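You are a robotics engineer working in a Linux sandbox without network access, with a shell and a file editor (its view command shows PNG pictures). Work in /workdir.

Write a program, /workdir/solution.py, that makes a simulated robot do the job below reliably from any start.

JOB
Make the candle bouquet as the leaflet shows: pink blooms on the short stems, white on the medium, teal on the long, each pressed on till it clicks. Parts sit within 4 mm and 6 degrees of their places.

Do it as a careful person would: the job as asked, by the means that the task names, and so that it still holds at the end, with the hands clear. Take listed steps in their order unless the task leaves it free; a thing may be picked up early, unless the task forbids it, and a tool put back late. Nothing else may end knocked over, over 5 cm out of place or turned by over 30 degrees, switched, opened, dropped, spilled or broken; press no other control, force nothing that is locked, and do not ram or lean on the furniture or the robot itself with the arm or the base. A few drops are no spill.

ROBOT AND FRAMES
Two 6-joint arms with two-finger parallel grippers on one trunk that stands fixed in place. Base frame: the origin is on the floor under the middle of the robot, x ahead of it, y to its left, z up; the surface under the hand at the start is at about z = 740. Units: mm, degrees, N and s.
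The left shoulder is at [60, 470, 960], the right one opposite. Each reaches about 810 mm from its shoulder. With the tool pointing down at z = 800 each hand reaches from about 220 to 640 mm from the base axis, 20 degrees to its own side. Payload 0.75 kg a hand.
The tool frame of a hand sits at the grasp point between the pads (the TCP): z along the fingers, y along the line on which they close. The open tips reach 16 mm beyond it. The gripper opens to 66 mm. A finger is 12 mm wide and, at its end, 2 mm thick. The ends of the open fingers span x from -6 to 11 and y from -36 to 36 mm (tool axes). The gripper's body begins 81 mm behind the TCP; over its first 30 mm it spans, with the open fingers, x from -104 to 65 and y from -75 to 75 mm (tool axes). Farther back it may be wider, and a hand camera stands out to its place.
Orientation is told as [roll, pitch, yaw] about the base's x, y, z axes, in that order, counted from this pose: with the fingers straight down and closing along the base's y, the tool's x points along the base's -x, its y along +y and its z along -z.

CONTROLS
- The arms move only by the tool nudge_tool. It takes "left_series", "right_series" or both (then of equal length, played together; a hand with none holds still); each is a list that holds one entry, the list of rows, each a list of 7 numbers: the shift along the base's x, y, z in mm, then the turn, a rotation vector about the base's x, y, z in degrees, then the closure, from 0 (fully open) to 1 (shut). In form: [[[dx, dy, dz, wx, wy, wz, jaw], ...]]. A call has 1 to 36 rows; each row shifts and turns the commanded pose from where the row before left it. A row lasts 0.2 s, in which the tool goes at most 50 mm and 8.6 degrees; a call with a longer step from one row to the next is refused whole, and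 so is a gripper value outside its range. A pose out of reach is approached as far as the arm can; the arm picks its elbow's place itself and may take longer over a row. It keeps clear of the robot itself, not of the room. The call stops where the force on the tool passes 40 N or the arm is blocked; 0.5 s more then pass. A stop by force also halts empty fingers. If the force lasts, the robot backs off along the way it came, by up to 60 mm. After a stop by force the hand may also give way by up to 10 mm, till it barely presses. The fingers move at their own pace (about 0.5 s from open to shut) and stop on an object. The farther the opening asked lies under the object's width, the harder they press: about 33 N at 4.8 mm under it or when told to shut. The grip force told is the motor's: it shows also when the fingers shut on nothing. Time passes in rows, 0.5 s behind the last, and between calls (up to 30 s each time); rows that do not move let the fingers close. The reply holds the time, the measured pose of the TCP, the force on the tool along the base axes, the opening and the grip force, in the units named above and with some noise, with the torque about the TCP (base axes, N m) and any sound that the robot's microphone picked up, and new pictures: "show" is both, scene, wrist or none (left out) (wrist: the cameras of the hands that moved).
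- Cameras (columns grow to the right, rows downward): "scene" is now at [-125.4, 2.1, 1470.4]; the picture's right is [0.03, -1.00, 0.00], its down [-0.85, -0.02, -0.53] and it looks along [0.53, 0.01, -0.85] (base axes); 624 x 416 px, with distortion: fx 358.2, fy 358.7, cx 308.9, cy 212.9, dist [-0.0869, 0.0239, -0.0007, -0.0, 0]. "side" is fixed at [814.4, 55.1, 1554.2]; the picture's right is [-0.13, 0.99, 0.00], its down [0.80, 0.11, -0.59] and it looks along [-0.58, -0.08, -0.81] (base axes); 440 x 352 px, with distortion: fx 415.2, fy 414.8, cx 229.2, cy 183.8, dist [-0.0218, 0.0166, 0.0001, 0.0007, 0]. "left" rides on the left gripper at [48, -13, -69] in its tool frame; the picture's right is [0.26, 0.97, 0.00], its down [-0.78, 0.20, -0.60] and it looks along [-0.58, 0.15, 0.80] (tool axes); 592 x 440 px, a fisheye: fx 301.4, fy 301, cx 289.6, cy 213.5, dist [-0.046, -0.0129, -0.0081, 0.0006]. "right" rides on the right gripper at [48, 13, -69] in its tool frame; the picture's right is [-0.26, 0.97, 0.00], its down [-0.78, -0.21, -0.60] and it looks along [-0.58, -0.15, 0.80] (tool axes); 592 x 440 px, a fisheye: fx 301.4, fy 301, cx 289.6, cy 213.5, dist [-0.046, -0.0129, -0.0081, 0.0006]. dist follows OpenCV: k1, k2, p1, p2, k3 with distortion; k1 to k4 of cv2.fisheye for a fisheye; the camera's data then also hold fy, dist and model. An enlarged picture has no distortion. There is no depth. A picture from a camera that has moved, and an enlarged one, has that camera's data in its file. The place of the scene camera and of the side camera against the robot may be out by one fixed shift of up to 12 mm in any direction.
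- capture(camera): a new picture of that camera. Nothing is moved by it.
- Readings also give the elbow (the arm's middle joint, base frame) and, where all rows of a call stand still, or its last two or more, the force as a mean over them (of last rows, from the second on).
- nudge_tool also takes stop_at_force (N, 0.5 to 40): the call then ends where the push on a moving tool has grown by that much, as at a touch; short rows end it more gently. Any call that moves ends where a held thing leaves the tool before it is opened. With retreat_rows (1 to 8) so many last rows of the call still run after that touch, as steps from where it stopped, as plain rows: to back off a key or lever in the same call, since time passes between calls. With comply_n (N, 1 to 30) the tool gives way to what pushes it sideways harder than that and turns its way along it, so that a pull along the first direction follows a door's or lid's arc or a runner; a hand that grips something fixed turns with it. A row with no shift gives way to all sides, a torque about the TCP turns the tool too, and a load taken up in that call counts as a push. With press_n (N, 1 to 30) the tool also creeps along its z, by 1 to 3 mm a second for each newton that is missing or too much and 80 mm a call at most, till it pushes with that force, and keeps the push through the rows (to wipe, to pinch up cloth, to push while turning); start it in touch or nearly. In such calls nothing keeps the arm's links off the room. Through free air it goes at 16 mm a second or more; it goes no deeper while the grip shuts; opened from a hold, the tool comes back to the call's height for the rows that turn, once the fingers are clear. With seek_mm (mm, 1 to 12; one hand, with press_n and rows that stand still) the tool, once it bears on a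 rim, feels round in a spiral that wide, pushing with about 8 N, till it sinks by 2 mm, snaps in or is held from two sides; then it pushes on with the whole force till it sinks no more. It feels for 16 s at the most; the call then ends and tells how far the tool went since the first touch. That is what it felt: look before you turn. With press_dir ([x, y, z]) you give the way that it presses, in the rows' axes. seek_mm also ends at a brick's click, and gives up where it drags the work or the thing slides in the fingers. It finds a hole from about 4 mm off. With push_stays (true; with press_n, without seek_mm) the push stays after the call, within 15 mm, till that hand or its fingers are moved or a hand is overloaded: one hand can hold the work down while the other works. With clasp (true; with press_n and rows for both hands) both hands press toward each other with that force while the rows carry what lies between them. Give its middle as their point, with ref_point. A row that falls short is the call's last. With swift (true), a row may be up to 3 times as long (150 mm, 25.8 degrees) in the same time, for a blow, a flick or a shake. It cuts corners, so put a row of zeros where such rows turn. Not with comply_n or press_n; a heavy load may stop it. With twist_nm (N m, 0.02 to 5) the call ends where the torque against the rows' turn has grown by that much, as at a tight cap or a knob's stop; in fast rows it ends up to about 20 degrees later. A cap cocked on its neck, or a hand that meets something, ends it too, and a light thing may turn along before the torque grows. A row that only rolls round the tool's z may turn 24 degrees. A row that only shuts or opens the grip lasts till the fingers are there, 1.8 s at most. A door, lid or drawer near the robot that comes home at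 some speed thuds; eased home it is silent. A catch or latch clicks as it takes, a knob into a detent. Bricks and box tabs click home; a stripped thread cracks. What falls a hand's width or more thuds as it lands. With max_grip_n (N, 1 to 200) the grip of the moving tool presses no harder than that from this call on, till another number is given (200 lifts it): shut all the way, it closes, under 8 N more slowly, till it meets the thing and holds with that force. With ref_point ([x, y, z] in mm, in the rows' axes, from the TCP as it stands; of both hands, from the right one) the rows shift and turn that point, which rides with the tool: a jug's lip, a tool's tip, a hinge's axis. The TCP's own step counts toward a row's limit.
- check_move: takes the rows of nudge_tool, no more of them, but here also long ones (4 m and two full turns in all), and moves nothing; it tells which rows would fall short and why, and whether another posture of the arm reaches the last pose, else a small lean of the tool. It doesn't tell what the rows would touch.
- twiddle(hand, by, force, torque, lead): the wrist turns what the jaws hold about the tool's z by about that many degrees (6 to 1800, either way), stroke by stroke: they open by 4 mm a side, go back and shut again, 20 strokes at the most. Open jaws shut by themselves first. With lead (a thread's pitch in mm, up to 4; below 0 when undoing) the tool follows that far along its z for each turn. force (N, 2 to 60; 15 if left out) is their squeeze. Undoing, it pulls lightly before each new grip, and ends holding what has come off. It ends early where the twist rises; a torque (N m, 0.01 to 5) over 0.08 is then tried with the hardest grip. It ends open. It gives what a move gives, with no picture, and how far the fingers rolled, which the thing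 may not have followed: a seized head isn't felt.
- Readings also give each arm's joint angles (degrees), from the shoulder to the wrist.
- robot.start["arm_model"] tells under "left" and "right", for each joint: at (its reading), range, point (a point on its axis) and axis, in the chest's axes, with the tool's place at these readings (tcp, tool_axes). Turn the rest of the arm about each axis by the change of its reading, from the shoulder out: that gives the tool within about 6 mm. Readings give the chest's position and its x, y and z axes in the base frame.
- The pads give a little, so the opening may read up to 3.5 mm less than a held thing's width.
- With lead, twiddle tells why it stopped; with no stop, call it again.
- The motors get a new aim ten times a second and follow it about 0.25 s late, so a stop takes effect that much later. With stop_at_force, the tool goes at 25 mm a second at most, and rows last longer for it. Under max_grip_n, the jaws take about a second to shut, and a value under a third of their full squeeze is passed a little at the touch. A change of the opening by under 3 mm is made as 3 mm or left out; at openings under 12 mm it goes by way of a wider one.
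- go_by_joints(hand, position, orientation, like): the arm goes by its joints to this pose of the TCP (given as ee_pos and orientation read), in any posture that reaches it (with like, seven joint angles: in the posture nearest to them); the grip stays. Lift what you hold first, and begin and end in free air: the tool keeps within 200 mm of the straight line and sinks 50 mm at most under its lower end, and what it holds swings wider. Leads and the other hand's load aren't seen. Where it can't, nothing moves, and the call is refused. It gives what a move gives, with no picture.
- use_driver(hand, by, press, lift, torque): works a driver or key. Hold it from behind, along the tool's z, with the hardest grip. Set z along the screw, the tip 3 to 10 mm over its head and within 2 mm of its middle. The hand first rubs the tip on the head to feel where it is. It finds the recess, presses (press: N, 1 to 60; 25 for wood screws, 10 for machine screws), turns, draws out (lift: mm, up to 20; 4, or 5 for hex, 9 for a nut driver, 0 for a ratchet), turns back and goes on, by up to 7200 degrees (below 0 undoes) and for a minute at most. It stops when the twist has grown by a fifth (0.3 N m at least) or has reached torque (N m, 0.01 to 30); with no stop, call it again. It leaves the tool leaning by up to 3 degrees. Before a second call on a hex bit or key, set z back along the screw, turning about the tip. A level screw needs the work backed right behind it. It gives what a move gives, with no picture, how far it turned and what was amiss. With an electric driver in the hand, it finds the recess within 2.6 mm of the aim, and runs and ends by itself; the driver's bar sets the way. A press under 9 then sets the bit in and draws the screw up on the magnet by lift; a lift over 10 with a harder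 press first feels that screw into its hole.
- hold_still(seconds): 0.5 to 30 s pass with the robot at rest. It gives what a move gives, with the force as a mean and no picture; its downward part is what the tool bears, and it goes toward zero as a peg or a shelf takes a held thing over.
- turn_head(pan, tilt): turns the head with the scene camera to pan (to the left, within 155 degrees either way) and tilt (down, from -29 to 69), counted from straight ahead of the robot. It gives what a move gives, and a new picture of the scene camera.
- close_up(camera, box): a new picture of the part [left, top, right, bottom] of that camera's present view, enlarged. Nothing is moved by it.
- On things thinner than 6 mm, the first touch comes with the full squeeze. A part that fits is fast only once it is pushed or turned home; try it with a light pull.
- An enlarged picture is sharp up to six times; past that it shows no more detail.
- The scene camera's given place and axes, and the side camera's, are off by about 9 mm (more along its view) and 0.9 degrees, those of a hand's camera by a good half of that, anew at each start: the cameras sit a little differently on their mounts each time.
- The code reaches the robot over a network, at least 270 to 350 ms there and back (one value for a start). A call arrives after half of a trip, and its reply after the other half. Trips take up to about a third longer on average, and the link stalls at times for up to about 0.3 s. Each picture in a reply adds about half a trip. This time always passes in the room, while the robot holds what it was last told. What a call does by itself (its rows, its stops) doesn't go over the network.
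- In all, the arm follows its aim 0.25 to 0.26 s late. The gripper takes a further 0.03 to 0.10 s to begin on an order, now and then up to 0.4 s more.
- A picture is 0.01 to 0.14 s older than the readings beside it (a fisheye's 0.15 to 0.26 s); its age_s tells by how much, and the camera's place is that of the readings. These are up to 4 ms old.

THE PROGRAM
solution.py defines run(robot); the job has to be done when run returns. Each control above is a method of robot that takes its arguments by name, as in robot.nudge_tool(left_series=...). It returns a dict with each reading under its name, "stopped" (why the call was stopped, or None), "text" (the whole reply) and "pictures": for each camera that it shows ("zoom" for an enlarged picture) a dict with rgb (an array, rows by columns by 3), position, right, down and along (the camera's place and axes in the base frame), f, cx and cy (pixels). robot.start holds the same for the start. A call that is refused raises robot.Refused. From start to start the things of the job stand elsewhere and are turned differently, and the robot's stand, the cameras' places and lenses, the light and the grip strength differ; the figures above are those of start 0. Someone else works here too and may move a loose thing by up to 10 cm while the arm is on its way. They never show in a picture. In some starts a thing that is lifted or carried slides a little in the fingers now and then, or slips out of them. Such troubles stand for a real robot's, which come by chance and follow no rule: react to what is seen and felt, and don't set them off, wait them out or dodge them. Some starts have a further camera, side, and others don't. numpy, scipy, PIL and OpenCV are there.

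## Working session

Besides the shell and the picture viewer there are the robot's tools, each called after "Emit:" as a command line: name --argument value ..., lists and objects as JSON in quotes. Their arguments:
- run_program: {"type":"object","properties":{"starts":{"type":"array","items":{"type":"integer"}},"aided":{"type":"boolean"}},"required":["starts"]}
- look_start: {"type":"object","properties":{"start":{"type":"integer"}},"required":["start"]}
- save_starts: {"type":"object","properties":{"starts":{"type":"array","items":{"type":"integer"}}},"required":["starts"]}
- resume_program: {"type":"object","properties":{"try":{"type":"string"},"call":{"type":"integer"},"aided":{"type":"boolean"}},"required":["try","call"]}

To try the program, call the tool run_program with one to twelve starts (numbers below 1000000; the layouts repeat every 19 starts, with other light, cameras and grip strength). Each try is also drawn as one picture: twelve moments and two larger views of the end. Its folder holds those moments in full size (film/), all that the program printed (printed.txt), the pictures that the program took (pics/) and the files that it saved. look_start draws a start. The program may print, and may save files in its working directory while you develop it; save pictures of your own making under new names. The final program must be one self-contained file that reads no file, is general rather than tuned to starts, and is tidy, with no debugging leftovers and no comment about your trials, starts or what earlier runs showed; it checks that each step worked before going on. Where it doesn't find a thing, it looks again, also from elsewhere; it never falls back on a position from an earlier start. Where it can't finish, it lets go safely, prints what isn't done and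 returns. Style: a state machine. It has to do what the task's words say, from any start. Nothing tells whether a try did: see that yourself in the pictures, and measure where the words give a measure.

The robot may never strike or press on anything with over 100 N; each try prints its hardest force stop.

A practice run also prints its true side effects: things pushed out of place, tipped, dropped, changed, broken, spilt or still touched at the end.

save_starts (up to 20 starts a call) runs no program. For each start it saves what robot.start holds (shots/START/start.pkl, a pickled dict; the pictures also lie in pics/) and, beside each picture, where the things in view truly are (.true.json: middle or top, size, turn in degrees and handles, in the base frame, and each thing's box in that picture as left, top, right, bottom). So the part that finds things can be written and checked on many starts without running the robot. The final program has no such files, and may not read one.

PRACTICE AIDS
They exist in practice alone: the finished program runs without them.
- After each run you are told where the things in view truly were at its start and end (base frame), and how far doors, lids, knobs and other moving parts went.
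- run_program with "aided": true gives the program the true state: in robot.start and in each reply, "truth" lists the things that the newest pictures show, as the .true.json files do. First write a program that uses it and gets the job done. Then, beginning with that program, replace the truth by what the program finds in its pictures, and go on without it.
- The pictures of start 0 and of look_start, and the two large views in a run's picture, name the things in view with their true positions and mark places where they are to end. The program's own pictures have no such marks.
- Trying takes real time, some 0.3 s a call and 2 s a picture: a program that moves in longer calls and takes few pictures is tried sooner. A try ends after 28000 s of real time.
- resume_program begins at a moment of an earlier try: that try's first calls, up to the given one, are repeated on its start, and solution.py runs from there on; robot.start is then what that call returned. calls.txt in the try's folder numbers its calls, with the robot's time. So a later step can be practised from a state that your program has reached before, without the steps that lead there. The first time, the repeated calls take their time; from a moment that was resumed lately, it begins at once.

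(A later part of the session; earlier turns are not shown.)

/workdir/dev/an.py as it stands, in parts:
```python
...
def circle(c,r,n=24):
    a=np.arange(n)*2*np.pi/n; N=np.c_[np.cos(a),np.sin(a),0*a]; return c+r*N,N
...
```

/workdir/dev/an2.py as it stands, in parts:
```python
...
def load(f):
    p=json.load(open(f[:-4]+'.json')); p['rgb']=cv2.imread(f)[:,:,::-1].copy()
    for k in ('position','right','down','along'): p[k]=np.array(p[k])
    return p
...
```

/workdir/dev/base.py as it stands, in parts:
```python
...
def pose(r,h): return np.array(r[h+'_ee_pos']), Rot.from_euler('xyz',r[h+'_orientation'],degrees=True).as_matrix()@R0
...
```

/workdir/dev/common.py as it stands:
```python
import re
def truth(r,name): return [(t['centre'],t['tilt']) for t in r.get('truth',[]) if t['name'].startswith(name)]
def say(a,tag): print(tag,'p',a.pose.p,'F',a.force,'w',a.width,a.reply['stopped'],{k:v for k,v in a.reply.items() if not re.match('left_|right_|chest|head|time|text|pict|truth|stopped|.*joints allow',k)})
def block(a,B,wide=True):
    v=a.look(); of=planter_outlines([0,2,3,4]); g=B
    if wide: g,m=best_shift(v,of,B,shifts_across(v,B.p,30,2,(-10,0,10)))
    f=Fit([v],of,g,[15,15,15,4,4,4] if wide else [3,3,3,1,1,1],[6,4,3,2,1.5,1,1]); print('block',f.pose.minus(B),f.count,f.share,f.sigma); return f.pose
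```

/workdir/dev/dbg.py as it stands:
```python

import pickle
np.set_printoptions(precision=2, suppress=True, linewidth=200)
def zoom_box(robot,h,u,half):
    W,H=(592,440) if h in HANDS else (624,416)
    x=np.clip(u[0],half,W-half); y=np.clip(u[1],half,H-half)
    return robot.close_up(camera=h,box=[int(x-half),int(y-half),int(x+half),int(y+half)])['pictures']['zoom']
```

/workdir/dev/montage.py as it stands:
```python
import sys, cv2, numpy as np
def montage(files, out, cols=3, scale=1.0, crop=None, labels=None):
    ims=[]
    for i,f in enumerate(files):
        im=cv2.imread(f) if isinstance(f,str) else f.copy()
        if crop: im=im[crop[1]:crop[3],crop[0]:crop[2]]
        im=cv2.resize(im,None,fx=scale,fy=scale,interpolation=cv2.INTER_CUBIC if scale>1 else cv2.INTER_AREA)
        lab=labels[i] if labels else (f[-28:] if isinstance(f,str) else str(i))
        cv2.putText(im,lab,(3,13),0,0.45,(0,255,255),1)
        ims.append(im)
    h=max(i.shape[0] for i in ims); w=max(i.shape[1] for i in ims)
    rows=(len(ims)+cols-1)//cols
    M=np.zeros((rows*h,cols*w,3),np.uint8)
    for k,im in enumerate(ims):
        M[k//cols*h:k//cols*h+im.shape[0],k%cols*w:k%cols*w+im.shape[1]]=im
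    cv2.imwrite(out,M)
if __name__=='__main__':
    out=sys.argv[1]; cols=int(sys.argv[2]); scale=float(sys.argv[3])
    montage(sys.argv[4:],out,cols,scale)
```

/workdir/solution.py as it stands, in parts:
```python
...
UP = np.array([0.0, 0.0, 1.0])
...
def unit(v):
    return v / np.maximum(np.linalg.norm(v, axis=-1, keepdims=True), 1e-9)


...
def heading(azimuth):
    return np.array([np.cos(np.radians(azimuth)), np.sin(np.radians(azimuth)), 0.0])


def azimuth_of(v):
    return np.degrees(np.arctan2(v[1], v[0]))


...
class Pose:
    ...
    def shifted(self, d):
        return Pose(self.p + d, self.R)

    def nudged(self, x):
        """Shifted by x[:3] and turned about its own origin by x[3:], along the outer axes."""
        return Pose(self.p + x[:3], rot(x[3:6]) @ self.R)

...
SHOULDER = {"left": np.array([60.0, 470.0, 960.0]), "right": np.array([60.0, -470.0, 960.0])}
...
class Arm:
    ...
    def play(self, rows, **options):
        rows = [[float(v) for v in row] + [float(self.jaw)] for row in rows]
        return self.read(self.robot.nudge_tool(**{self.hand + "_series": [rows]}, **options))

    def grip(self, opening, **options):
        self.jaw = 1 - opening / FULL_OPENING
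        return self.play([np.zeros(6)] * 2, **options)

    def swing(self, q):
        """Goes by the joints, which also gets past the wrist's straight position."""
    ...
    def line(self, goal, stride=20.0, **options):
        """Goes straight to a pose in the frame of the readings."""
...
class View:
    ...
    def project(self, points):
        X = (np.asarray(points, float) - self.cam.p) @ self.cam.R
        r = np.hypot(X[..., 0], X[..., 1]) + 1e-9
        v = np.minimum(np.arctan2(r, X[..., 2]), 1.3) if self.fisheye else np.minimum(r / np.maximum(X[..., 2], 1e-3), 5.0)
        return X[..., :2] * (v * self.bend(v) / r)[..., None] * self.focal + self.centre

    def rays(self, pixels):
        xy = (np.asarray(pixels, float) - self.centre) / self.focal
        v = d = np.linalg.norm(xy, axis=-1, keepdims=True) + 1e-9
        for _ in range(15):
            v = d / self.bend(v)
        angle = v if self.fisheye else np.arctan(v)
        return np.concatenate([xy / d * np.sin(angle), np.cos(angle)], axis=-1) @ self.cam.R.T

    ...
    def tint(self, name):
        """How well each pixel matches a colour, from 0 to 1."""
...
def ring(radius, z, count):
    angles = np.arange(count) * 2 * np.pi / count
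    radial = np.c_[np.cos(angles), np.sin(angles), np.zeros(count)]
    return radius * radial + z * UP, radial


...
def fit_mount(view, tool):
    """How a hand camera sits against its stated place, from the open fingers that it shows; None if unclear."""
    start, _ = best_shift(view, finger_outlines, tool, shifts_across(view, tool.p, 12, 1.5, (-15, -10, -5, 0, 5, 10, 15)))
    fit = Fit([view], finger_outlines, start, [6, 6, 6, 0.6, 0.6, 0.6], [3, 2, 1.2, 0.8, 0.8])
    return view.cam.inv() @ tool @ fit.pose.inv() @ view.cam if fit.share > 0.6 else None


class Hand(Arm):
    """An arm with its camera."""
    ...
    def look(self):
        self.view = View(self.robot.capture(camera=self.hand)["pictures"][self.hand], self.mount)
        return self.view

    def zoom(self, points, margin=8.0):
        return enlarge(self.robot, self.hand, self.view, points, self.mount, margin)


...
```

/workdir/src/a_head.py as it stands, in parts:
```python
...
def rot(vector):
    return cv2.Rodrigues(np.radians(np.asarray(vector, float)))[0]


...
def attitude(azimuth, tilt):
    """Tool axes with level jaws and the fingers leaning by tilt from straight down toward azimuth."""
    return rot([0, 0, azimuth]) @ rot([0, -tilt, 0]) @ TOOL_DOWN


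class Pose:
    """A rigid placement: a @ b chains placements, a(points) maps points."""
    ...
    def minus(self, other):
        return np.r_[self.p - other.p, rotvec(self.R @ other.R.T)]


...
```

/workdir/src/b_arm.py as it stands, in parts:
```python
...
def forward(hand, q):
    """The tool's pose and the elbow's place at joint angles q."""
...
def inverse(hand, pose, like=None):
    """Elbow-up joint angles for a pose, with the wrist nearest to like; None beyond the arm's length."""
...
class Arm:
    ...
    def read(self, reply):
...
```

View /tmp/m.png

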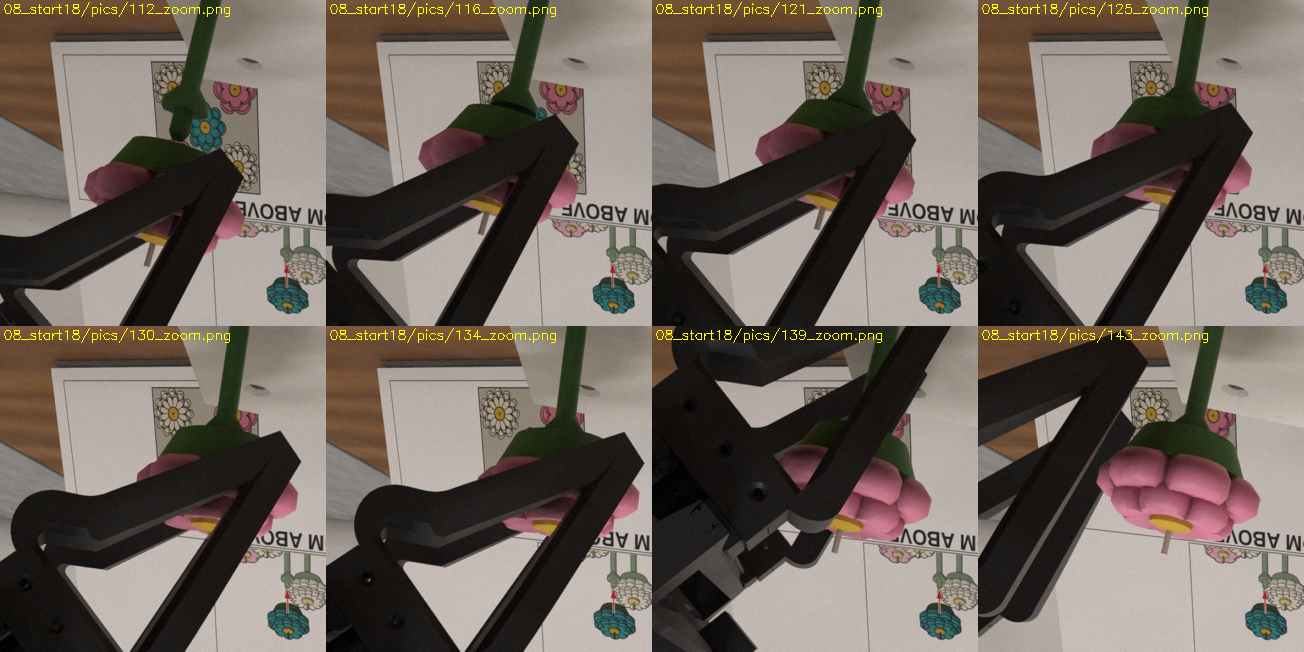

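```bash
cd /workdir
cat > /tmp/a.py <<'E'
exec(open('/workdir/dev/an2.py').read())
import re
t=open('/workdir/runs/008_start18/printed.txt').read()
def get(k): return np.array([eval(x) for x in re.findall(k+r': (\[.*\])',t)])
P,O,F,T,Q=get('right_ee_pos'),get('right_orientation'),get('right_force'),get('right_torque'),get('right_joint angles')[:,[0,1,3,4,5,6]]
def jac(hand,q):
    p=forward(hand,q)[0]
    J=np.array([forward(hand,q+0.01*e)[0].minus(p)/0.01 for e in np.eye(6)]).T
    J[:3]*=180/np.pi/1000
    return J
for q,f,tq in zip(Q,F,T):
    print(q,f,tq,'tau',jac('right',q).T@np.r_[f,tq])
def res(x):
    K=np.exp(x[:6]); r=[]
    for i,(q,f,tq) in enumerate(zip(Q,F,T)):
        c=Pose(np.r_[x[6:8],x[11+i]],rot(x[8:11])@attitude(55.6,35))
        qc=inverse('right',c,q)
        r+=list((K*np.radians(qc-q)+jac('right',q).T@np.r_[f,tq])/np.array([.2,.2,.15,.04,.06,.04]))
    return np.r_[r,(x[:6]-np.log([43,265,227,10.4,37,10.4]))/1.0,(x[6:8]-[405,32])/1.5,x[8:11]/0.7]
s=least_squares(res,np.r_[np.log([43,265,227,10.4,37,10.4]),405,32,0,0,0,850,840,830,820])
print(np.exp(s.x[:6]),s.x[6:],s.fun)
E
python3 /tmp/a.py; grep -m1 "4.55 times" runs/008_start18/printed.txt | cut -c400-900
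```

```text
[55.6 37.5 80.4 -0.7 26.1  0.9] [-0.6 -1.3  9.4] [-0.3   0.25 -0.06] tau [-0.21 -5.23 -2.78  0.03 -0.49  0.07]
[55.6 38.  80.5 -0.8 24.7  0.8] [-3.6 -5.6 16.7] [-0.43  0.24  0.01] tau [-0.12 -9.09 -3.89 -0.07 -0.44 -0.04]
[55.7 38.6 80.6 -0.9 21.9  0.7] [-5.7 -9.  25.2] [-0.51  0.2   0.01] tau [ -0.23 -14.    -6.01  -0.16  -0.97  -0.09]
[55.8 39.1 80.6 -0.9 19.9  0.7] [ -9.9 -13.6  32.5] [-0.46  0.23  0.05] tau [  0.37 -18.04  -7.11  -0.07  -1.14  -0.09]
[ 98.25 468.66 437.9   65.22  20.6   24.34] [402.64  30.06  -1.01   0.48  -0.23 848.45 838.86 826.91 817.55] [-0.28  0.35 -1.32  0.47 -1.37  0.61  0.18 -0.8   2.26 -0.22  0.19 -0.59 -1.23  0.16 -1.33 -0.72 -0.98 -0.27  0.91  0.16  0.21  0.47  1.15  0.23  0.83  0.57  0.66  1.84 -0.59  0.85 -1.58 -1.29 -1.44
  0.68 -0.33]
 has an f, cx and cy of its own', 'truth', 'pictures', 'arm_model']
```

```bash
cd /workdir && cat > dev/e7.py <<'E'
def run(robot):
    L,R=Hand(robot,'left'),Hand(robot,'right')
    T=robot.capture(camera='scene')['truth']
    things={}
    for t in T: things.setdefault(t['name'].split()[0],[]).append(np.array(t['centre']))
    print(things)
    log=dict(press=[],views=[])
    R.mount=fit_mount(R.look(),R.pose); print(R.mount and R.mount.minus(Pose()))
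    others=np.array([c for k in ('pink','white','teal','planter') for c in things.get(k,[])])
    spots=[np.array([x,y,740.]) for x in range(330,480,20) for y in range(-380,-100,20)]
    S=max(spots,key=lambda s:min(np.linalg.norm(others[:,:2]-s[:2],axis=1).min(),np.linalg.norm(others[:,:2]-(s-70*unit(s-SHOULDER['right']))[:2],axis=1).min()))
    print('spot',S); az=azimuth_of(S-SHOULDER['right']); A=attitude(az+15,30)
    R.grip(0)
    cmd=Pose(S+UP*100,A); R.swing(inverse('right',cmd))
    def go(d,n=4):
        nonlocal cmd
        d=np.array(d,float); r=R.play([d/n]*n+[np.zeros(6)]*3); cmd=cmd.nudged(d)
        log['press'].append(dict(qc=inverse('right',cmd,R.q),q=R.q,F=R.force,T=r['right_torque'])); say(R,str(d))
    go([0,0,-55,0,0,0],6)
    for _ in range(8):
        go([0,0,-10,0,0,0])
        if R.force[2]>19: break
    for k,s in ((0,8),(1,8),(3,4),(4,4),(5,5)):
        for m in (1,-2,1): go(np.eye(6)[k]*s*m)
    for _ in range(5): go([0,0,10,0,0,0])
    go([0,0,70,0,0,0]); R.slack=np.zeros(6); R.grip(66)
    for name in ('pink','white','teal'):
        P=min(things[name],key=lambda c:np.linalg.norm(c[:2]-[400,-250]))-13*UP
        az=azimuth_of(P-SHOULDER['right'])
        R.swing(inverse('right',Pose(P+UP*130,attitude(az,20))))
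        for (daz,tilt,h,back) in ((0,20,70,0),(0,35,50,0),(25,35,50,-20),(-25,35,50,-20),(0,5,60,0)):
            try: R.line(Pose(P+UP*h-back*heading(az+daz),attitude(az+daz,tilt)))
            except Trouble as e: print(e); continue
            v=R.look(); y=v.tint('yellow'); u=v.project(P+25*UP)
            m=np.zeros_like(y); cv2.circle(m,(int(u[0]),int(u[1])),60,1,-1); w=(y*m>0.5)
            if w.sum()<10: print('no disc'); continue
            c=np.argwhere(w).mean(axis=0)[::-1]; D=v.cam.p+v.rays(c)*np.linalg.norm(P+25*UP-v.cam.p)
            z1=R.zoom([D]); z2=R.zoom(D+ring(26,-12,8)[0])
            log['views'].append(dict(name=name,P=P,D=D,pics=[v.picture,z1.picture,z2.picture],tool=(R.pose.p,R.pose.R)))
        R.line(R.pose.shifted(UP*70))
    log['mount']=(R.mount.p,R.mount.R) if R.mount else None
    pickle.dump(log,open('log.pkl','wb'))
E
cat src/*.py dev/dbg.py dev/common.py dev/e7.py > solution.py
```

```text
(no output)
```

Emit:
run_program --starts '[18,5]' --aided true

```text
start 18: the program ran to its end; ended at 134 s after 88 calls; force stops 1, the hardest at 49 N; side effects: none; picture: runs/009_start18/film.png
truly, at the start (base frame, mm): planter block middle [449.0, 43.0, 770.0], turned 159.0 degrees; short stem middle [310.0, 160.0, 792.0], turned -90.0 degrees; short stem middle [355.0, 160.0, 792.0], turned -90.0 degrees; medium stem middle [399.0, 160.0, 807.0], turned -90.0 degrees; medium stem middle [445.0, 161.0, 807.0], turned -90.0 degrees; long stem middle [492.0, 159.0, 822.0], turned -90.0 degrees; pink bloom candle middle [271.0, 49.0, 753.0], turned 70.0 degrees; pink bloom candle middle [439.0, -317.0, 753.0], turned 119.0 degrees; white bloom candle middle [268.0, -51.0, 753.0], turned -11.0 degrees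; white bloom candle middle [292.0, -250.0, 753.0], turned 85.0 degrees; teal bloom candle middle [321.0, -149.0, 753.0], turned 96.0 degrees; bouquet leaflet middle [655.0, 5.0, 873.0], turned -89.0 degrees
truly, at the end (base frame, mm): planter block middle [449.0, 43.0, 770.0], turned 159.0 degrees; short stem middle [310.0, 160.0, 792.0], turned -90.0 degrees; short stem middle [355.0, 160.0, 792.0], turned -90.0 degrees; medium stem middle [399.0, 160.0, 807.0], turned -90.0 degrees; medium stem middle [445.0, 161.0, 807.0], turned -90.0 degrees; long stem middle [492.0, 159.0, 822.0], turned -90.0 degrees; pink bloom candle middle [271.0, 49.0, 753.0], turned 70.0 degrees; pink bloom candle middle [534.0, -324.0, 753.0], turned 111.0 degrees; white bloom candle middle [268.0, -51.0, 753.0], turned -11.0 degrees; white bloom candle middle [292.0, -250.0, 753.0], turned 85.0 degrees; teal bloom candle middle [321.0, -149.0, 753.0], turned 96.0 degrees; bouquet leaflet middle [655.0, 5.0, 873.0], turned -89.0 degrees
] p [ 324.5 -381.5  759.2] F [ 5.55  0.42 -1.42] w 0.0 None {'stops so far': '1, the hardest at 49 N'}
[8. 0. 0. 0. 0. 0.] p [ 324.7 -381.6  759. ] F [-6.16 -2.36  7.6 ] w 0.2 None {'stops so far': '1, the hardest at 49 N'}
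[0. 8. 0. 0. 0. 0.] p [ 325.5 -381.6  759. ] F [-8.39 -9.39 11.82] w 0.2 None {'stops so far': '1, the hardest at 49 N'}
[ -0. -16.  -0.  -0.  -0.  -0.] p [ 326.3 -388.4  759.2] F [-2.34  0.89  2.87] w 0.0 None {'stops so far': '1, the hardest at 49 N'}
[0. 8. 0. 0. 0. 0.] p [ 325.9 -382.2  759.4] F [-2.22 -0.91  2.23] w 0.0 None {'stops so far': '1, the hardest at 49 N'}
[0. 0. 0. 4. 0. 0.] p [ 327.  -380.8  759.3] F [-0.86  0.74  2.79] w 0.0 None {'stops so far': '1, the hardest at 49 N'}
[-0. -0. -0. -8. -0. -0.] p [ 327.5 -381.2  759.1] F [ 0.07  0.36 -1.62] w 0.0 None {'stops so far': '1, the hardest at 49 N'}
[0. 0. 0. 4. 0. 0.] p [ 330.6 -380.5  761.3] F [0.84 1.3  2.4 ] w 0.0 None {'stops so far': '1, the hardest at 49 N'}
[0. 0. 0. 0. 4. 0.] p [ 326.3 -380.9  758.7] F [-1.11 -0.1   0.89] w 0.0 None {'stops so far': '1, the hardest at 49 N'}
[-0. -0. -0. -0. -8. -0.] p [ 333.2 -380.9  763.5] F [2.29 0.49 2.76] w 0.0 None {'stops so far': '1, the hardest at 49 N'}
[0. 0. 0. 0. 4. 0.] p [ 327.5 -381.9  759.2] F [-1.42 -0.53  0.12] w 0.0 None {'stops so far': '1, the hardest at 49 N'}
[0. 0. 0. 0. 0. 5.] p [ 325.5 -381.7  759.2] F [-3.02  0.19  2.07] w 0.0 None {'stops so far': '1, the hardest at 49 N'}
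[ -0.  -0.  -0.  -0.  -0. -10.] p [ 330.3 -380.9  759.4] F [ 3.74  0.57 -2.57] w 0.0 None {'stops so far': '1, the hardest at 49 N'}
[0. 0. 0. 0. 0. 5.] p [ 326.9 -380.8  759.2] F [-1.37 -0.27 -0.64] w 0.0 None {'stops so far': '1, the hardest at 49 N'}
[ 0.  0. 10.  0.  0.  0.] p [ 326.6 -380.9  766.7] F [ 0.62 -0.12 -5.51] w 0.0 None {'stops so far': '1, the hardest at 49 N'}
[ 0.  0. 10.  0.  0.  0.] p [ 327.6 -380.   777.3] F [ 2.7   0.35 -5.01] w 0.0 None {'stops so far': '1, the hardest at 49 N'}
[ 0.  0. 10.  0.  0.  0.] p [ 328.1 -380.   787.9] F [ 2.96 -0.07 -4.29] w 0.0 None {'stops so far': '1, the hardest at 49 N'}
[ 0.  0. 10.  0.  0.  0.] p [ 327.7 -380.1  797.9] F [ 2.91  0.15 -3.64] w 0.0 None {'stops so far': '1, the hardest at 49 N'}
[ 0.  0. 10.  0.  0.  0.] p [ 326.7 -380.3  806.9] F [ 2.43  0.2  -3.19] w 0.0 None {'stops so far': '1, the hardest at 49 N'}
[ 0.  0. 70.  0.  0.  0.] p [ 324.7 -381.1  874.3] F [-0.9   0.82 -3.65] w 0.0 None {'stops so far': '1, the hardest at 49 N'}
no disc
no disc
no disc
no disc

start 5: the program ran to its end; ended at 133 s after 96 calls; force stops 1, the hardest at 40 N; side effects: none; picture: runs/009_start5/film.png
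truly, at the start (base frame, mm): planter block middle [383.0, -50.0, 770.0], turned 127.0 degrees; short stem middle [260.0, 110.0, 792.0], turned -90.0 degrees; short stem middle [305.0, 110.0, 792.0], turned -90.0 degrees; medium stem middle [349.0, 110.0, 807.0], turned -90.0 degrees; medium stem middle [396.0, 111.0, 807.0], turned -90.0 degrees; long stem middle [442.0, 109.0, 822.0], turned -90.0 degrees; pink bloom candle middle [319.0, -175.0, 753.0], turned 176.0 degrees; pink bloom candle middle [409.0, -210.0, 753.0], turned -133.0 degrees; white bloom candle middle [311.0, -376.0, 753.0], turned -37.0 degrees; white bloom candle middle [329.0, -296.0, 753.0], turned 25.0 degrees; teal bloom candle middle [233.0, -346.0, 753.0], turned 71.0 degrees; bouquet leaflet middle [616.0, -95.0, 873.0], turned -96.0 degrees
truly, at the end (base frame, mm): planter block middle [383.0, -50.0, 770.0], turned 127.0 degrees; short stem middle [260.0, 110.0, 792.0], turned -90.0 degrees; short stem middle [305.0, 110.0, 792.0], turned -90.0 degrees; medium stem middle [349.0, 110.0, 807.0], turned -90.0 degrees; medium stem middle [396.0, 111.0, 807.0], turned -90.0 degrees; long stem middle [442.0, 109.0, 822.0], turned -90.0 degrees; pink bloom candle middle [319.0, -175.0, 753.0], turned 176.0 degrees; pink bloom candle middle [409.0, -210.0, 753.0], turned -133.0 degrees; white bloom candle middle [311.0, -376.0, 753.0], turned -37.0 degrees; white bloom candle middle [329.0, -296.0, 753.0], turned 25.0 degrees; teal bloom candle middle [233.0, -346.0, 753.0], turned 71.0 degrees; bouquet leaflet middle [616.0, -95.0, 873.0], turned -96.0 degrees
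 40 N'}
[-16.  -0.  -0.  -0.  -0.  -0.] p [ 458.8 -339.8  758.9] F [ 6.97  0.83 -1.81] w 0.0 None {'stops so far': '1, the hardest at 40 N'}
[8. 0. 0. 0. 0. 0.] p [ 460.2 -339.2  759.7] F [-4.55 -0.94  2.88] w 0.0 None {'stops so far': '1, the hardest at 40 N'}
[0. 8. 0. 0. 0. 0.] p [ 460.5 -332.1  758.9] F [-3.49 -1.41  2.92] w 0.0 None {'stops so far': '1, the hardest at 40 N'}
[ -0. -16.  -0.  -0.  -0.  -0.] p [ 463.5 -346.   758.7] F [ 2.21  0.77 -1.38] w 0.0 None {'stops so far': '1, the hardest at 40 N'}
[0. 8. 0. 0. 0. 0.] p [ 463.3 -345.4  758.5] F [-0.93 -3.29  5.68] w 0.3 None {'stops so far': '1, the hardest at 40 N'}
[0. 0. 0. 4. 0. 0.] p [ 464.9 -337.5  762.4] F [0.84 0.69 1.67] w 0.0 None {'stops so far': '1, the hardest at 40 N'}
[-0. -0. -0. -8. -0. -0.] p [ 461.7 -338.2  758.5] F [2.12 0.78 2.03] w 0.0 None {'stops so far': '1, the hardest at 40 N'}
[0. 0. 0. 4. 0. 0.] p [ 465.6 -338.5  762.1] F [0.87 0.84 0.83] w 0.0 None {'stops so far': '1, the hardest at 40 N'}
[0. 0. 0. 0. 4. 0.] p [ 460.8 -338.5  759.7] F [-4.24 -0.4   2.58] w 0.0 None {'stops so far': '1, the hardest at 40 N'}
[-0. -0. -0. -0. -8. -0.] p [ 465.7 -339.6  761.6] F [1.53 0.56 0.86] w 0.0 None {'stops so far': '1, the hardest at 40 N'}
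[0. 0. 0. 0. 4. 0.] p [ 461.1 -339.   758.9] F [-2.68 -0.93  2.58] w 0.0 None {'stops so far': '1, the hardest at 40 N'}
[0. 0. 0. 0. 0. 5.] p [ 459.5 -338.5  759.5] F [-4.68 -0.32  2.68] w 0.0 None {'stops so far': '1, the hardest at 40 N'}
[ -0.  -0.  -0.  -0.  -0. -10.] p [ 465.2 -338.3  759.7] F [ 1.8   0.06 -0.42] w 0.0 None {'stops so far': '1, the hardest at 40 N'}
[0. 0. 0. 0. 0. 5.] p [ 462.9 -338.5  759.7] F [-0.6   0.36  0.78] w 0.0 None {'stops so far': '1, the hardest at 40 N'}
[ 0.  0. 10.  0.  0.  0.] p [ 458.9 -339.4  761.9] F [ 3.6   1.   -4.78] w 0.0 None {'stops so far': '1, the hardest at 40 N'}
[ 0.  0. 10.  0.  0.  0.] p [ 460.3 -339.5  772.7] F [ 4.2   1.63 -4.92] w 0.0 None {'stops so far': '1, the hardest at 40 N'}
[ 0.  0. 10.  0.  0.  0.] p [ 460.6 -339.1  782.3] F [ 4.54  1.74 -5.05] w 0.0 None {'stops so far': '1, the hardest at 40 N'}
[ 0.  0. 10.  0.  0.  0.] p [ 459.7 -339.7  790.8] F [ 2.07  0.94 -4.1 ] w 0.0 None {'stops so far': '1, the hardest at 40 N'}
[ 0.  0. 10.  0.  0.  0.] p [ 459.3 -339.7  800.8] F [ 2.29  0.89 -4.75] w 0.0 None {'stops so far': '1, the hardest at 40 N'}
[ 0.  0. 70.  0.  0.  0.] p [ 458.9 -339.8  869.4] F [ 0.13  0.2  -4.45] w 0.0 None {'stops so far': '1, the hardest at 40 N'}
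```

```bash
cd /workdir && head -14 runs/009_start18/printed.txt | cut -c1-330; head -14 runs/009_start5/printed.txt | cut -c1-330; cat > /tmp/a.py <<'E'
exec(open('/workdir/dev/an2.py').read())
def jac(hand,q):
    p=forward(hand,q)[0]
    J=np.array([forward(hand,q+0.01*e)[0].minus(p)/0.01 for e in np.eye(6)]).T
    J[:3]*=180/np.pi/1000
    return J
for s in (18,5):
    lg=pickle.load(open(f'/workdir/runs/009_start{s}/log.pkl','rb'))
    D=np.array([e['qc']-e['q'] for e in lg['press']]); T=np.array([-jac('right',e['q']).T@np.r_[e['F'],e['T']] for e in lg['press']])
    print(np.c_[D,T])
E
python3 /tmp/a.py
```

```text
{'planter': [array([449.,  43., 770.])], 'short': [array([310., 160., 792.]), array([355., 160., 792.])], 'medium': [array([399., 160., 807.]), array([445., 161., 807.])], 'long': [array([492., 159., 822.])], 'pink': [array([271.,  49., 753.]), array([ 439., -317.,  753.])], 'white': [array([268., -51., 753.]), array([ 292., -25
[ 1.53 -3.83 -8.75 -0.08 -0.14  0.21]
spot [ 330. -380.  740.]
[  0.   0. -55.   0.   0.   0.] p [ 330.4 -380.9  784.3] F [0.88 0.32 1.93] w 0.0 None {}
[  0.   0. -10.   0.   0.   0.] p [ 329.8 -380.7  773.9] F [1.33 0.27 2.67] w 0.0 None {}
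[  0.   0. -10.   0.   0.   0.] p [ 328.7 -380.9  763.8] F [ 0.13 -0.13  3.12] w 0.0 None {}
[  0.   0. -10.   0.   0.   0.] p [ 326.7 -380.4  759.2] F [-17.92  -5.56  36.37] w 0.0 stopped in row 6 (right hand): the force on the tool passed its limit at 49 N (the readings are from after the stop); the commanded pose is now the measured one {'stops so far': '1, the hardest at 49 N'}
[8. 0. 0. 0. 0. 0.] p [ 332.9 -380.6  759.2] F [-6.82 -1.2   7.1 ] w 0.0 None {'stops so far': '1, the hardest at 49 N'}
[-16.  -0.  -0.  -0.  -0.  -0.] p [ 324.5 -381.5  759.2] F [ 5.55  0.42 -1.42] w 0.0 None {'stops so far': '1, the hardest at 49 N'}
[8. 0. 0. 0. 0. 0.] p [ 324.7 -381.6  759. ] F [-6.16 -2.36  7.6 ] w 0.2 None {'stops so far': '1, the hardest at 49 N'}
[0. 8. 0. 0. 0. 0.] p [ 325.5 -381.6  759. ] F [-8.39 -9.39 11.82] w 0.2 None {'stops so far': '1, the hardest at 49 N'}
[ -0. -16.  -0.  -0.  -0.  -0.] p [ 326.3 -388.4  759.2] F [-2.34  0.89  2.87] w 0.0 None {'stops so far': '1, the hardest at 49 N'}
[0. 8. 0. 0. 0. 0.] p [ 325.9 -382.2  759.4] F [-2.22 -0.91  2.23] w 0.0 None {'stops so far': '1, the hardest at 49 N'}
[0. 0. 0. 4. 0. 0.] p [ 327.  -380.8  759.3] F [-0.86  0.74  2.79] w 0.0 None {'stops so far': '1, the hardest at 49 N'}
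{'planter': [array([383., -50., 770.])], 'short': [array([260., 110., 792.]), array([305., 110., 792.])], 'medium': [array([349., 110., 807.]), array([396., 111., 807.])], 'long': [array([442., 109., 822.])], 'pink': [array([ 319., -175.,  753.]), array([ 409., -210.,  753.])], 'white': [array([ 311., -376.,  753.]), array([ 329
[ 0.93  7.84  5.64 -0.24  0.7   0.07]
spot [ 470. -340.  740.]
[  0.   0. -55.   0.   0.   0.] p [ 468.9 -338.9  783. ] F [0.12 0.1  1.76] w 0.0 None {}
[  0.   0. -10.   0.   0.   0.] p [ 468.8 -339.   772.5] F [-0.1  -0.33  2.1 ] w 0.0 None {}
[  0.   0. -10.   0.   0.   0.] p [ 468.2 -339.2  762.8] F [-0.4  -0.47  1.99] w 0.0 None {}
[  0.   0. -10.   0.   0.   0.] p [ 469.4 -338.8  758.4] F [-14.73  -4.73  20.62] w 0.0 None {}
[8. 0. 0. 0. 0. 0.] p [ 469.9 -338.8  758.6] F [1.  1.2 1.7] w 0.0 stopped in row 5 (right hand): the force on the tool passed its limit at 40 N (the readings are from after the stop); the commanded pose is now the measured one {'stops so far': '1, the hardest at 40 N'}
[-16.  -0.  -0.  -0.  -0.  -0.] p [ 458.8 -339.8  758.9] F [ 6.97  0.83 -1.81] w 0.0 None {'stops so far': '1, the hardest at 40 N'}
[8. 0. 0. 0. 0. 0.] p [ 460.2 -339.2  759.7] F [-4.55 -0.94  2.88] w 0.0 None {'stops so far': '1, the hardest at 40 N'}
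[0. 8. 0. 0. 0. 0.] p [ 460.5 -332.1  758.9] F [-3.49 -1.41  2.92] w 0.0 None {'stops so far': '1, the hardest at 40 N'}
[ -0. -16.  -0.  -0.  -0.  -0.] p [ 463.5 -346.   758.7] F [ 2.21  0.77 -1.38] w 0.0 None {'stops so far': '1, the hardest at 40 N'}
[0. 8. 0. 0. 0. 0.] p [ 463.3 -345.4  758.5] F [-0.93 -3.29  5.68] w 0.3 None {'stops so far': '1, the hardest at 40 N'}
[0. 0. 0. 4. 0. 0.] p [ 464.9 -337.5  762.4] F [0.84 0.69 1.67] w 0.0 None {'stops so far': '1, the hardest at 40 N'}
[[  0.07  -0.13   0.18   0.25   0.34  -0.39  -0.01   0.53   0.59  -0.01  -0.09   0.03]
 [  0.07  -0.21   0.1    0.13   0.2   -0.24   0.06   0.87   0.92  -0.06  -0.26   0.02]
 [  0.04  -0.14  -0.06  -0.06   0.23  -0.08  -0.     0.76   0.36   0.04  -0.12   0.08]
 [ -0.03   1.44  -0.78   0.81   0.58  -0.85  -0.16   6.54  -3.75   0.4   -0.85   0.01]
 [ -0.16   1.5   -1.16   0.05   0.32  -0.2   -0.26   0.73  -2.17   0.19   0.17  -0.04]
 [  0.38   1.1   -0.     0.61   0.59  -0.55   0.37   0.56   2.26  -0.22  -0.44   0.04]
 [ -0.03   1.49  -1.27  -0.34   0.22   0.04   0.11   0.9   -1.95   0.09   0.21  -0.03]
 [  1.58   1.73  -1.39   0.28   0.7   -0.45   1.73   1.3   -3.12  -0.19   1.01   0.07]
 [ -0.15   1.51  -0.84   0.52   0.69  -0.52  -0.37   0.25  -0.76   0.11   0.05  -0.03]
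 [  0.32   1.56  -1.04   0.7    0.45  -0.68  -0.     0.23  -0.73   0.08   0.05   0.01]
 [ -0.18   1.47  -0.88  -0.25   0.51   0.08  -0.22   0.51  -0.11   0.05  -0.14  -0.02]
 [  2.09   1.06  -0.68   8.08  -0.65 353.4   -0.06  -0.21   0.06  -0.02  -0.13  -0.04]
 [  1.54   1.42  -0.3    5.45  -0.31  -4.01  -0.2    0.75   0.68  -0.05  -0.31  -0.03]
 [  1.62   0.81  -1.02   4.27  -1.8   -3.53  -0.02   0.18  -0.25  -0.02  -0.16  -0.06]
 [  2.24   2.23   0.31   7.37   1.44 353.89   0.07   1.1    1.32  -0.09  -0.47   0.03]
 [  1.99   1.01  -0.67   5.82  -0.78  -4.82   0.01  -0.11  -0.52   0.04   0.03  -0.01]
 [  1.66   1.12  -0.92   4.87  -0.85  -3.95  -0.29  -0.11  -1.21   0.16   0.19  -0.02]
 [  1.83   0.91  -0.34   5.67  -0.61  -4.4    0.14  -0.08   1.31  -0.08  -0.18   0.04]
 [  1.44   1.09  -0.74   4.86  -0.6   -4.16  -0.02  -0.26  -0.54   0.02   0.05  -0.02]
 [  1.42   0.55  -0.42   5.62  -0.46  -5.01   0.1   -1.26  -0.36  -0.03   0.3   -0.03]
 [  1.5    0.56  -0.28   6.77  -0.89  -5.61   0.14  -0.78   0.59  -0.09  -0.    -0.02]
 [  1.61   0.68  -0.21   7.82  -1.15  -6.56   0.3   -0.58   0.7   -0.14   0.03  -0.04]
 [  1.58   0.75  -0.21   8.41  -1.36  -7.24   0.18  -0.45   0.72  -0.08  -0.01   0.  ]
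 [  1.64   0.58  -0.4    6.94  -1.93  -5.82   0.13  -0.48   0.47  -0.09  -0.02  -0.05]
 [  1.74   0.43  -0.62  -4.36  -2.06   5.01  -0.19  -0.93  -1.23   0.05  -0.21  -0.04]]
[[-0.1  -0.3   0.17  1.35 -0.29 -1.47 -0.18  0.71  0.43  0.02 -0.19  0.05]
 [-0.08 -0.38  0.15  1.18 -0.23 -1.28  0.    0.82  0.4   0.01 -0.14  0.04]
 [-0.1  -0.26  0.01  1.17 -0.14 -1.37  0.01  0.73  0.23  0.04 -0.16  0.05]
 [-0.19  0.63 -0.26  0.86  0.05 -1.23 -0.01  5.43 -2.22  0.16 -0.46 -0.02]
 [-0.42  1.35 -1.56  0.55  0.04 -1.13 -0.34  1.02  0.99 -0.09 -0.21 -0.01]
 [-0.04  0.98 -0.64  3.1  -0.09 -3.57  0.45  0.72  2.74 -0.12 -0.03  0.08]
 [-0.36  1.7  -1.85  1.83 -0.07 -2.27 -0.22  0.33 -1.33  0.04 -0.25 -0.05]
 [-0.25  1.55 -1.75  2.34 -0.1  -2.48 -0.08  0.49 -0.96  0.14 -0.21  0.07]
 [-0.57  1.23 -1.2   1.29  0.29 -1.94  0.03 -0.09  0.72 -0.04  0.16  0.01]
 [ 0.54  1.39 -1.52  2.47 -0.03 -2.54  1.06  2.03  0.56  0.07  0.27  0.1 ]
 [-0.69  1.78 -1.43 -1.17  0.45  0.37 -0.16  0.85  0.76  0.   -0.04  0.07]
 [-0.49  1.33 -1.62 -1.43 -0.06  0.73 -0.06  1.37  1.52 -0.12 -0.17 -0.06]
 [-0.51  1.67 -1.2   0.59  0.39 -1.26 -0.17  0.53  0.63 -0.02  0.    0.01]
 [-0.4   1.61 -1.8  -0.08 -0.18 -0.21 -0.3   0.29 -1.21  0.04 -0.34 -0.04]
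 [-0.28  1.58 -1.23 -0.46  0.17 -0.13 -0.05  0.55  0.78  0.04 -0.08  0.08]
 [-0.41  1.48 -1.79 -0.63 -0.    0.23  0.08  0.59 -0.58 -0.01 -0.01 -0.04]
 [-0.69  1.76 -2.09 -0.22  0.42 -0.75 -0.35  0.17 -1.45  0.06 -0.15 -0.06]
 [-0.4   1.23 -1.08  0.3   0.04 -0.74  0.1   0.22  0.72  0.03 -0.11  0.06]
 [-0.53  1.46 -1.71 -3.34  0.16  2.62 -0.18  0.14 -0.13  0.06  0.08  0.04]
 [-0.49  0.46 -1.49  1.2   0.13 -1.7   0.16 -1.24  0.56 -0.07  0.31 -0.03]
 [-0.48  0.53 -1.45  0.05  0.24 -0.58 -0.   -1.17  0.82 -0.07  0.34 -0.01]
 [-0.45  0.44 -1.33  0.33  0.07 -0.74  0.04 -1.15  0.93 -0.12  0.42 -0.06]
 [-0.44  0.32 -1.38  1.12  0.06 -1.65  0.06 -1.27 -0.02 -0.09  0.25 -0.09]
 [-0.45  0.4  -1.48  1.01  0.05 -1.55  0.08 -1.49 -0.11 -0.04  0.28 -0.06]
 [-0.44  0.47 -1.48  0.9  -0.42 -1.58  0.05 -1.71 -1.19  0.03 -0.15 -0.07]]
```

```bash
cd /workdir && sed -n 76,100p runs/008_start18/calls.txt | tr '\n' ';'; cat > dev/e8.py <<'E'
def jacobian(hand,q):
    p=forward(hand,q)[0]
    J=np.array([forward(hand,q+0.01*e)[0].minus(p)/0.01 for e in np.eye(6)]).T
    J[:3]*=180/np.pi/1000
    return J
def run(robot):
    L,R=Hand(robot,'left'),Hand(robot,'right'); R.jaw=1
    K=np.radians([50,280,220,15,28,15]); aim=R.pose
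    def pink():
        r=robot.capture(camera='right'); t=[x for x in truth(r,'pink') if x[0][2]>800]; print('   ',t,truth(r,'short')[0],truth(r,'planter')); return np.array(t[0][0])
    pink()
    qc=R.q.copy(); corr=np.zeros(6); log=[]
    for F in (0,4,8,12,16,20,24,28,20,10,0):
        goal=Pose([*aim.p[:2],R.pose.p[2]],aim.R); qa=inverse('right',goal,R.q)
        corr+=0.7*(qa-R.q)
        new=qa+jacobian('right',qa).T@[0,0,-F,0,0,0]/K+corr
        d=forward('right',new)[0].minus(forward('right',qc)[0]); qc=new
        r=R.play([d/3]*3+[np.zeros(6)]*2); say(R,f'F{F}'); tau=-jacobian('right',R.q).T@np.r_[R.force,r['right_torque']]
        print('   miss',R.pose.minus(aim),'lead',qc-R.q,'tau',tau); log.append((qc-R.q,tau)); pink()
        if r['stopped']: break
    R.grip(66); say(R,'open'); pink()
    pickle.dump(log,open('log.pkl','wb'))
E
cat src/*.py dev/dbg.py dev/common.py dev/e8.py > solution.py
```

```text
76 94.5 s hold_still;77 94.8 s capture;78 96.4 s nudge_tool;79 97.8 s nudge_tool;80 99.2 s nudge_tool;81 100.7 s nudge_tool;82 102.0 s nudge_tool;83 102.4 s capture;84 104.0 s nudge_tool;85 105.5 s nudge_tool;86 106.9 s nudge_tool;87 108.4 s nudge_tool;88 109.8 s nudge_tool;89 110.1 s capture;90 110.6 s capture;91 111.0 s close_up;92 112.8 s nudge_tool;93 113.1 s capture;94 113.6 s capture;95 114.0 s close_up;96 117.0 s nudge_tool;97 117.3 s capture;98 117.8 s capture;99 118.3 s close_up;100 121.2 s nudge_tool;
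```

Emit:
resume_program --try "008_start18" --call 92 --aided true

```text
start 18: the program ran to its end; ended at 140 s after 25 calls; force stops 0; side effects: none; picture: runs/010_start18/film.png
truly, at the start (base frame, mm): planter block middle [449.0, 43.0, 770.0], turned 159.0 degrees; short stem middle [310.0, 160.0, 792.0], turned -90.0 degrees; short stem middle [355.0, 160.0, 792.0], turned -90.0 degrees; medium stem middle [399.0, 160.0, 807.0], turned -90.0 degrees; medium stem middle [445.0, 161.0, 807.0], turned -90.0 degrees; long stem middle [492.0, 159.0, 822.0], turned -90.0 degrees; pink bloom candle middle [271.0, 49.0, 753.0], turned 70.0 degrees; pink bloom candle middle [439.0, -317.0, 753.0], turned 119.0 degrees; white bloom candle middle [268.0, -51.0, 753.0], turned -11.0 degrees; white bloom candle middle [292.0, -250.0, 753.0], turned 85.0 degrees; teal bloom candle middle [321.0, -149.0, 753.0], turned 96.0 degrees; bouquet leaflet middle [655.0, 5.0, 873.0], turned -89.0 degrees
truly, at the end (base frame, mm): planter block middle [449.0, 46.0, 770.0], turned 157.0 degrees; short stem middle [402.0, 27.0, 807.0], turned -59.0 degrees; short stem middle [355.0, 160.0, 792.0], turned -90.0 degrees; medium stem middle [399.0, 160.0, 807.0], turned -90.0 degrees; medium stem middle [445.0, 161.0, 807.0], turned -90.0 degrees; long stem middle [492.0, 159.0, 822.0], turned -90.0 degrees; pink bloom candle middle [271.0, 49.0, 753.0], turned 70.0 degrees; pink bloom candle middle [400.0, 26.0, 858.0], turned 128.0 degrees; white bloom candle middle [268.0, -51.0, 753.0], turned -11.0 degrees; white bloom candle middle [292.0, -250.0, 753.0], turned 85.0 degrees; teal bloom candle middle [321.0, -149.0, 753.0], turned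 96.0 degrees; bouquet leaflet middle [655.0, 5.0, 873.0], turned -89.0 degrees
20.0, 858.0], 2)] ([402.0, 21.0, 806.0], 2) [([449.0, 43.0, 770.0], 0)]
F16 p [405.3  28.6 857.1] F [ 0.63 -0.67 22.33] w 41.9 None {'heard': 'snap', 'stops so far': '1, the hardest at 44 N'}
   miss [-0.2  -3.8  -4.3  -0.66  0.46 -0.  ] lead [ 0.5   2.57  1.2  -0.05  1.49  0.22] tau [ 0.6  13.73  8.57 -0.02  2.67 -0.1 ]
    [([402.0, 19.0, 857.0], 2)] ([402.0, 21.0, 806.0], 3) [([449.0, 43.0, 770.0], 0)]
F20 p [405.1  28.7 857. ] F [ 1.64  0.79 28.07] w 41.9 None {'stops so far': '1, the hardest at 44 N'}
   miss [-0.4  -3.7  -4.4  -0.66  0.46  0.1 ] lead [ 0.66  3.37  1.45 -0.36  1.71  0.73] tau [ 0.58 17.33 11.21  0.12  3.55  0.  ]
    [([402.0, 19.0, 857.0], 2)] ([402.0, 21.0, 806.0], 2) [([449.0, 43.0, 770.0], 0)]
F24 p [405.2  28.3 857. ] F [ 0.28 -2.66 32.67] w 41.9 None {'stops so far': '1, the hardest at 44 N'}
   miss [-0.3  -4.1  -4.4  -0.74  0.52 -0.5 ] lead [ 0.72  4.11  1.68  0.18  1.89 -0.12] tau [ 1.08 19.78 11.88  0.17  3.49 -0.04]
    [([402.0, 19.0, 857.0], 2)] ([402.0, 21.0, 806.0], 3) [([449.0, 43.0, 770.0], 0)]
F28 p [404.9  28.4 857. ] F [ 2.1   0.02 35.18] w 41.6 None {'stops so far': '1, the hardest at 44 N'}
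   miss [-0.6  -4.   -4.4  -0.79  0.45 -0.06] lead [0.85 4.86 1.87 0.06 2.15 0.23] tau [ 1.1  21.27 13.45  0.1   3.94 -0.1 ]
    [([402.0, 19.0, 857.0], 2)] ([402.0, 21.0, 806.0], 3) [([449.0, 43.0, 770.0], 0)]
F20 p [406.8  32.4 856.6] F [-1.28 -4.54 28.19] w 41.6 None {'stops so far': '1, the hardest at 44 N'}
   miss [ 1.3   0.   -4.8   0.41 -0.29 -0.1 ] lead [0.9  3.75 0.88 0.06 1.37 0.16] tau [ 0.9  16.26  8.86  0.25  2.04  0.07]
    [([404.0, 23.0, 857.0], 2)] ([403.0, 23.0, 806.0], 2) [([449.0, 43.0, 770.0], 0)]
F10 p [407.9  35.9 856. ] F [-4.41 -9.67 19.28] w 41.6 None {'stops so far': '1, the hardest at 44 N'}
   miss [ 2.4   3.5  -5.4   0.81 -0.95  0.47] lead [0.87 2.1  0.15 0.03 0.24 0.71] tau [ 1.05 10.26  3.7   0.36  0.08  0.17]
    [([406.0, 26.0, 857.0], 4)] ([403.0, 24.0, 806.0], 4) [([449.0, 43.0, 770.0], 0)]
F0 p [407.6  40.  856.4] F [-2.26 -4.88  4.29] w 41.6 None {'stops so far': '1, the hardest at 44 N'}
   miss [ 2.1   7.6  -5.    1.89 -1.31  0.3 ] lead [ 0.64  0.44 -0.71 -0.01  0.12  0.6 ] tau [ 0.58  1.93 -0.12  0.12 -0.49  0.02]
    [([406.0, 30.0, 858.0], 4)] ([403.0, 28.0, 807.0], 3) [([449.0, 46.0, 770.0], 0)]
open p [401.7  43.6 854.7] F [-1.66 -3.64  2.27] w 65.5 None {'stops so far': '1, the hardest at 44 N'}
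    [([400.0, 26.0, 858.0], 2)] ([402.0, 27.0, 807.0], 2) [([449.0, 46.0, 770.0], 0)]
```

```bash
cd /workdir && cat runs/010_start18/printed.txt | sed "s/'stops so far': '1, the hardest at 44 N'//" | cut -c1-260
```

```text
    [([403.0, 23.0, 862.0], 3)] ([402.0, 23.0, 807.0], 1) [([449.0, 43.0, 770.0], 0)]
F0 p [405.5  32.4 861.4] F [0.42 0.57 2.41] w 41.9 None {}
   miss [0. 0. 0. 0. 0. 0.] lead [0. 0. 0. 0. 0. 0.] tau [ 0.02  1.33  0.92 -0.04  0.18 -0.03]
    [([403.0, 23.0, 862.0], 3)] ([402.0, 22.0, 807.0], 1) [([449.0, 43.0, 770.0], 0)]
F4 p [405.6  30.  858.4] F [1.02 0.73 6.43] w 41.9 None {}
   miss [ 0.1  -2.4  -3.   -0.59  0.21  0.09] lead [0.13 0.37 0.25 0.03 0.61 0.26] tau [0.23 4.11 2.88 0.14 1.   0.07]
    [([403.0, 20.0, 859.0], 3)] ([402.0, 22.0, 806.0], 2) [([449.0, 43.0, 770.0], 0)]
F8 p [405.7  29.9 858.1] F [ 0.85  0.32 13.29] w 41.9 None {}
   miss [ 0.2  -2.5  -3.3  -0.45  0.41 -0.04] lead [ 0.29  1.22  0.74 -0.32  0.68  0.59] tau [0.29 8.02 5.12 0.11 1.49 0.05]
    [([403.0, 20.0, 858.0], 3)] ([402.0, 21.0, 806.0], 2) [([449.0, 43.0, 770.0], 0)]
F12 p [405.6  29.7 858. ] F [ 1.84  0.81 17.55] w 41.9 None {}
   miss [ 0.1  -2.7  -3.4  -0.49  0.35 -0.6 ] lead [ 0.28  1.88  1.06  0.43  1.1  -0.54] tau [ 0.68 10.88  7.2   0.07  2.29 -0.06]
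    [([403.0, 20.0, 858.0], 2)] ([402.0, 21.0, 806.0], 2) [([449.0, 43.0, 770.0], 0)]
F16 p [405.3  28.6 857.1] F [ 0.63 -0.67 22.33] w 41.9 None {'heard': 'snap', }
   miss [-0.2  -3.8  -4.3  -0.66  0.46 -0.  ] lead [ 0.5   2.57  1.2  -0.05  1.49  0.22] tau [ 0.6  13.73  8.57 -0.02  2.67 -0.1 ]
    [([402.0, 19.0, 857.0], 2)] ([402.0, 21.0, 806.0], 3) [([449.0, 43.0, 770.0], 0)]
F20 p [405.1  28.7 857. ] F [ 1.64  0.79 28.07] w 41.9 None {}
   miss [-0.4  -3.7  -4.4  -0.66  0.46  0.1 ] lead [ 0.66  3.37  1.45 -0.36  1.71  0.73] tau [ 0.58 17.33 11.21  0.12  3.55  0.  ]
    [([402.0, 19.0, 857.0], 2)] ([402.0, 21.0, 806.0], 2) [([449.0, 43.0, 770.0], 0)]
F24 p [405.2  28.3 857. ] F [ 0.28 -2.66 32.67] w 41.9 None {}
   miss [-0.3  -4.1  -4.4  -0.74  0.52 -0.5 ] lead [ 0.72  4.11  1.68  0.18  1.89 -0.12] tau [ 1.08 19.78 11.88  0.17  3.49 -0.04]
    [([402.0, 19.0, 857.0], 2)] ([402.0, 21.0, 806.0], 3) [([449.0, 43.0, 770.0], 0)]
F28 p [404.9  28.4 857. ] F [ 2.1   0.02 35.18] w 41.6 None {}
   miss [-0.6  -4.   -4.4  -0.79  0.45 -0.06] lead [0.85 4.86 1.87 0.06 2.15 0.23] tau [ 1.1  21.27 13.45  0.1   3.94 -0.1 ]
    [([402.0, 19.0, 857.0], 2)] ([402.0, 21.0, 806.0], 3) [([449.0, 43.0, 770.0], 0)]
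F20 p [406.8  32.4 856.6] F [-1.28 -4.54 28.19] w 41.6 None {}
   miss [ 1.3   0.   -4.8   0.41 -0.29 -0.1 ] lead [0.9  3.75 0.88 0.06 1.37 0.16] tau [ 0.9  16.26  8.86  0.25  2.04  0.07]
    [([404.0, 23.0, 857.0], 2)] ([403.0, 23.0, 806.0], 2) [([449.0, 43.0, 770.0], 0)]
F10 p [407.9  35.9 856. ] F [-4.41 -9.67 19.28] w 41.6 None {}
   miss [ 2.4   3.5  -5.4   0.81 -0.95  0.47] lead [0.87 2.1  0.15 0.03 0.24 0.71] tau [ 1.05 10.26  3.7   0.36  0.08  0.17]
    [([406.0, 26.0, 857.0], 4)] ([403.0, 24.0, 806.0], 4) [([449.0, 43.0, 770.0], 0)]
F0 p [407.6  40.  856.4] F [-2.26 -4.88  4.29] w 41.6 None {}
   miss [ 2.1   7.6  -5.    1.89 -1.31  0.3 ] lead [ 0.64  0.44 -0.71 -0.01  0.12  0.6 ] tau [ 0.58  1.93 -0.12  0.12 -0.49  0.02]
    [([406.0, 30.0, 858.0], 4)] ([403.0, 28.0, 807.0], 3) [([449.0, 46.0, 770.0], 0)]
open p [401.7  43.6 854.7] F [-1.66 -3.64  2.27] w 65.5 None {}
    [([400.0, 26.0, 858.0], 2)] ([402.0, 27.0, 807.0], 2) [([449.0, 46.0, 770.0], 0)]
```

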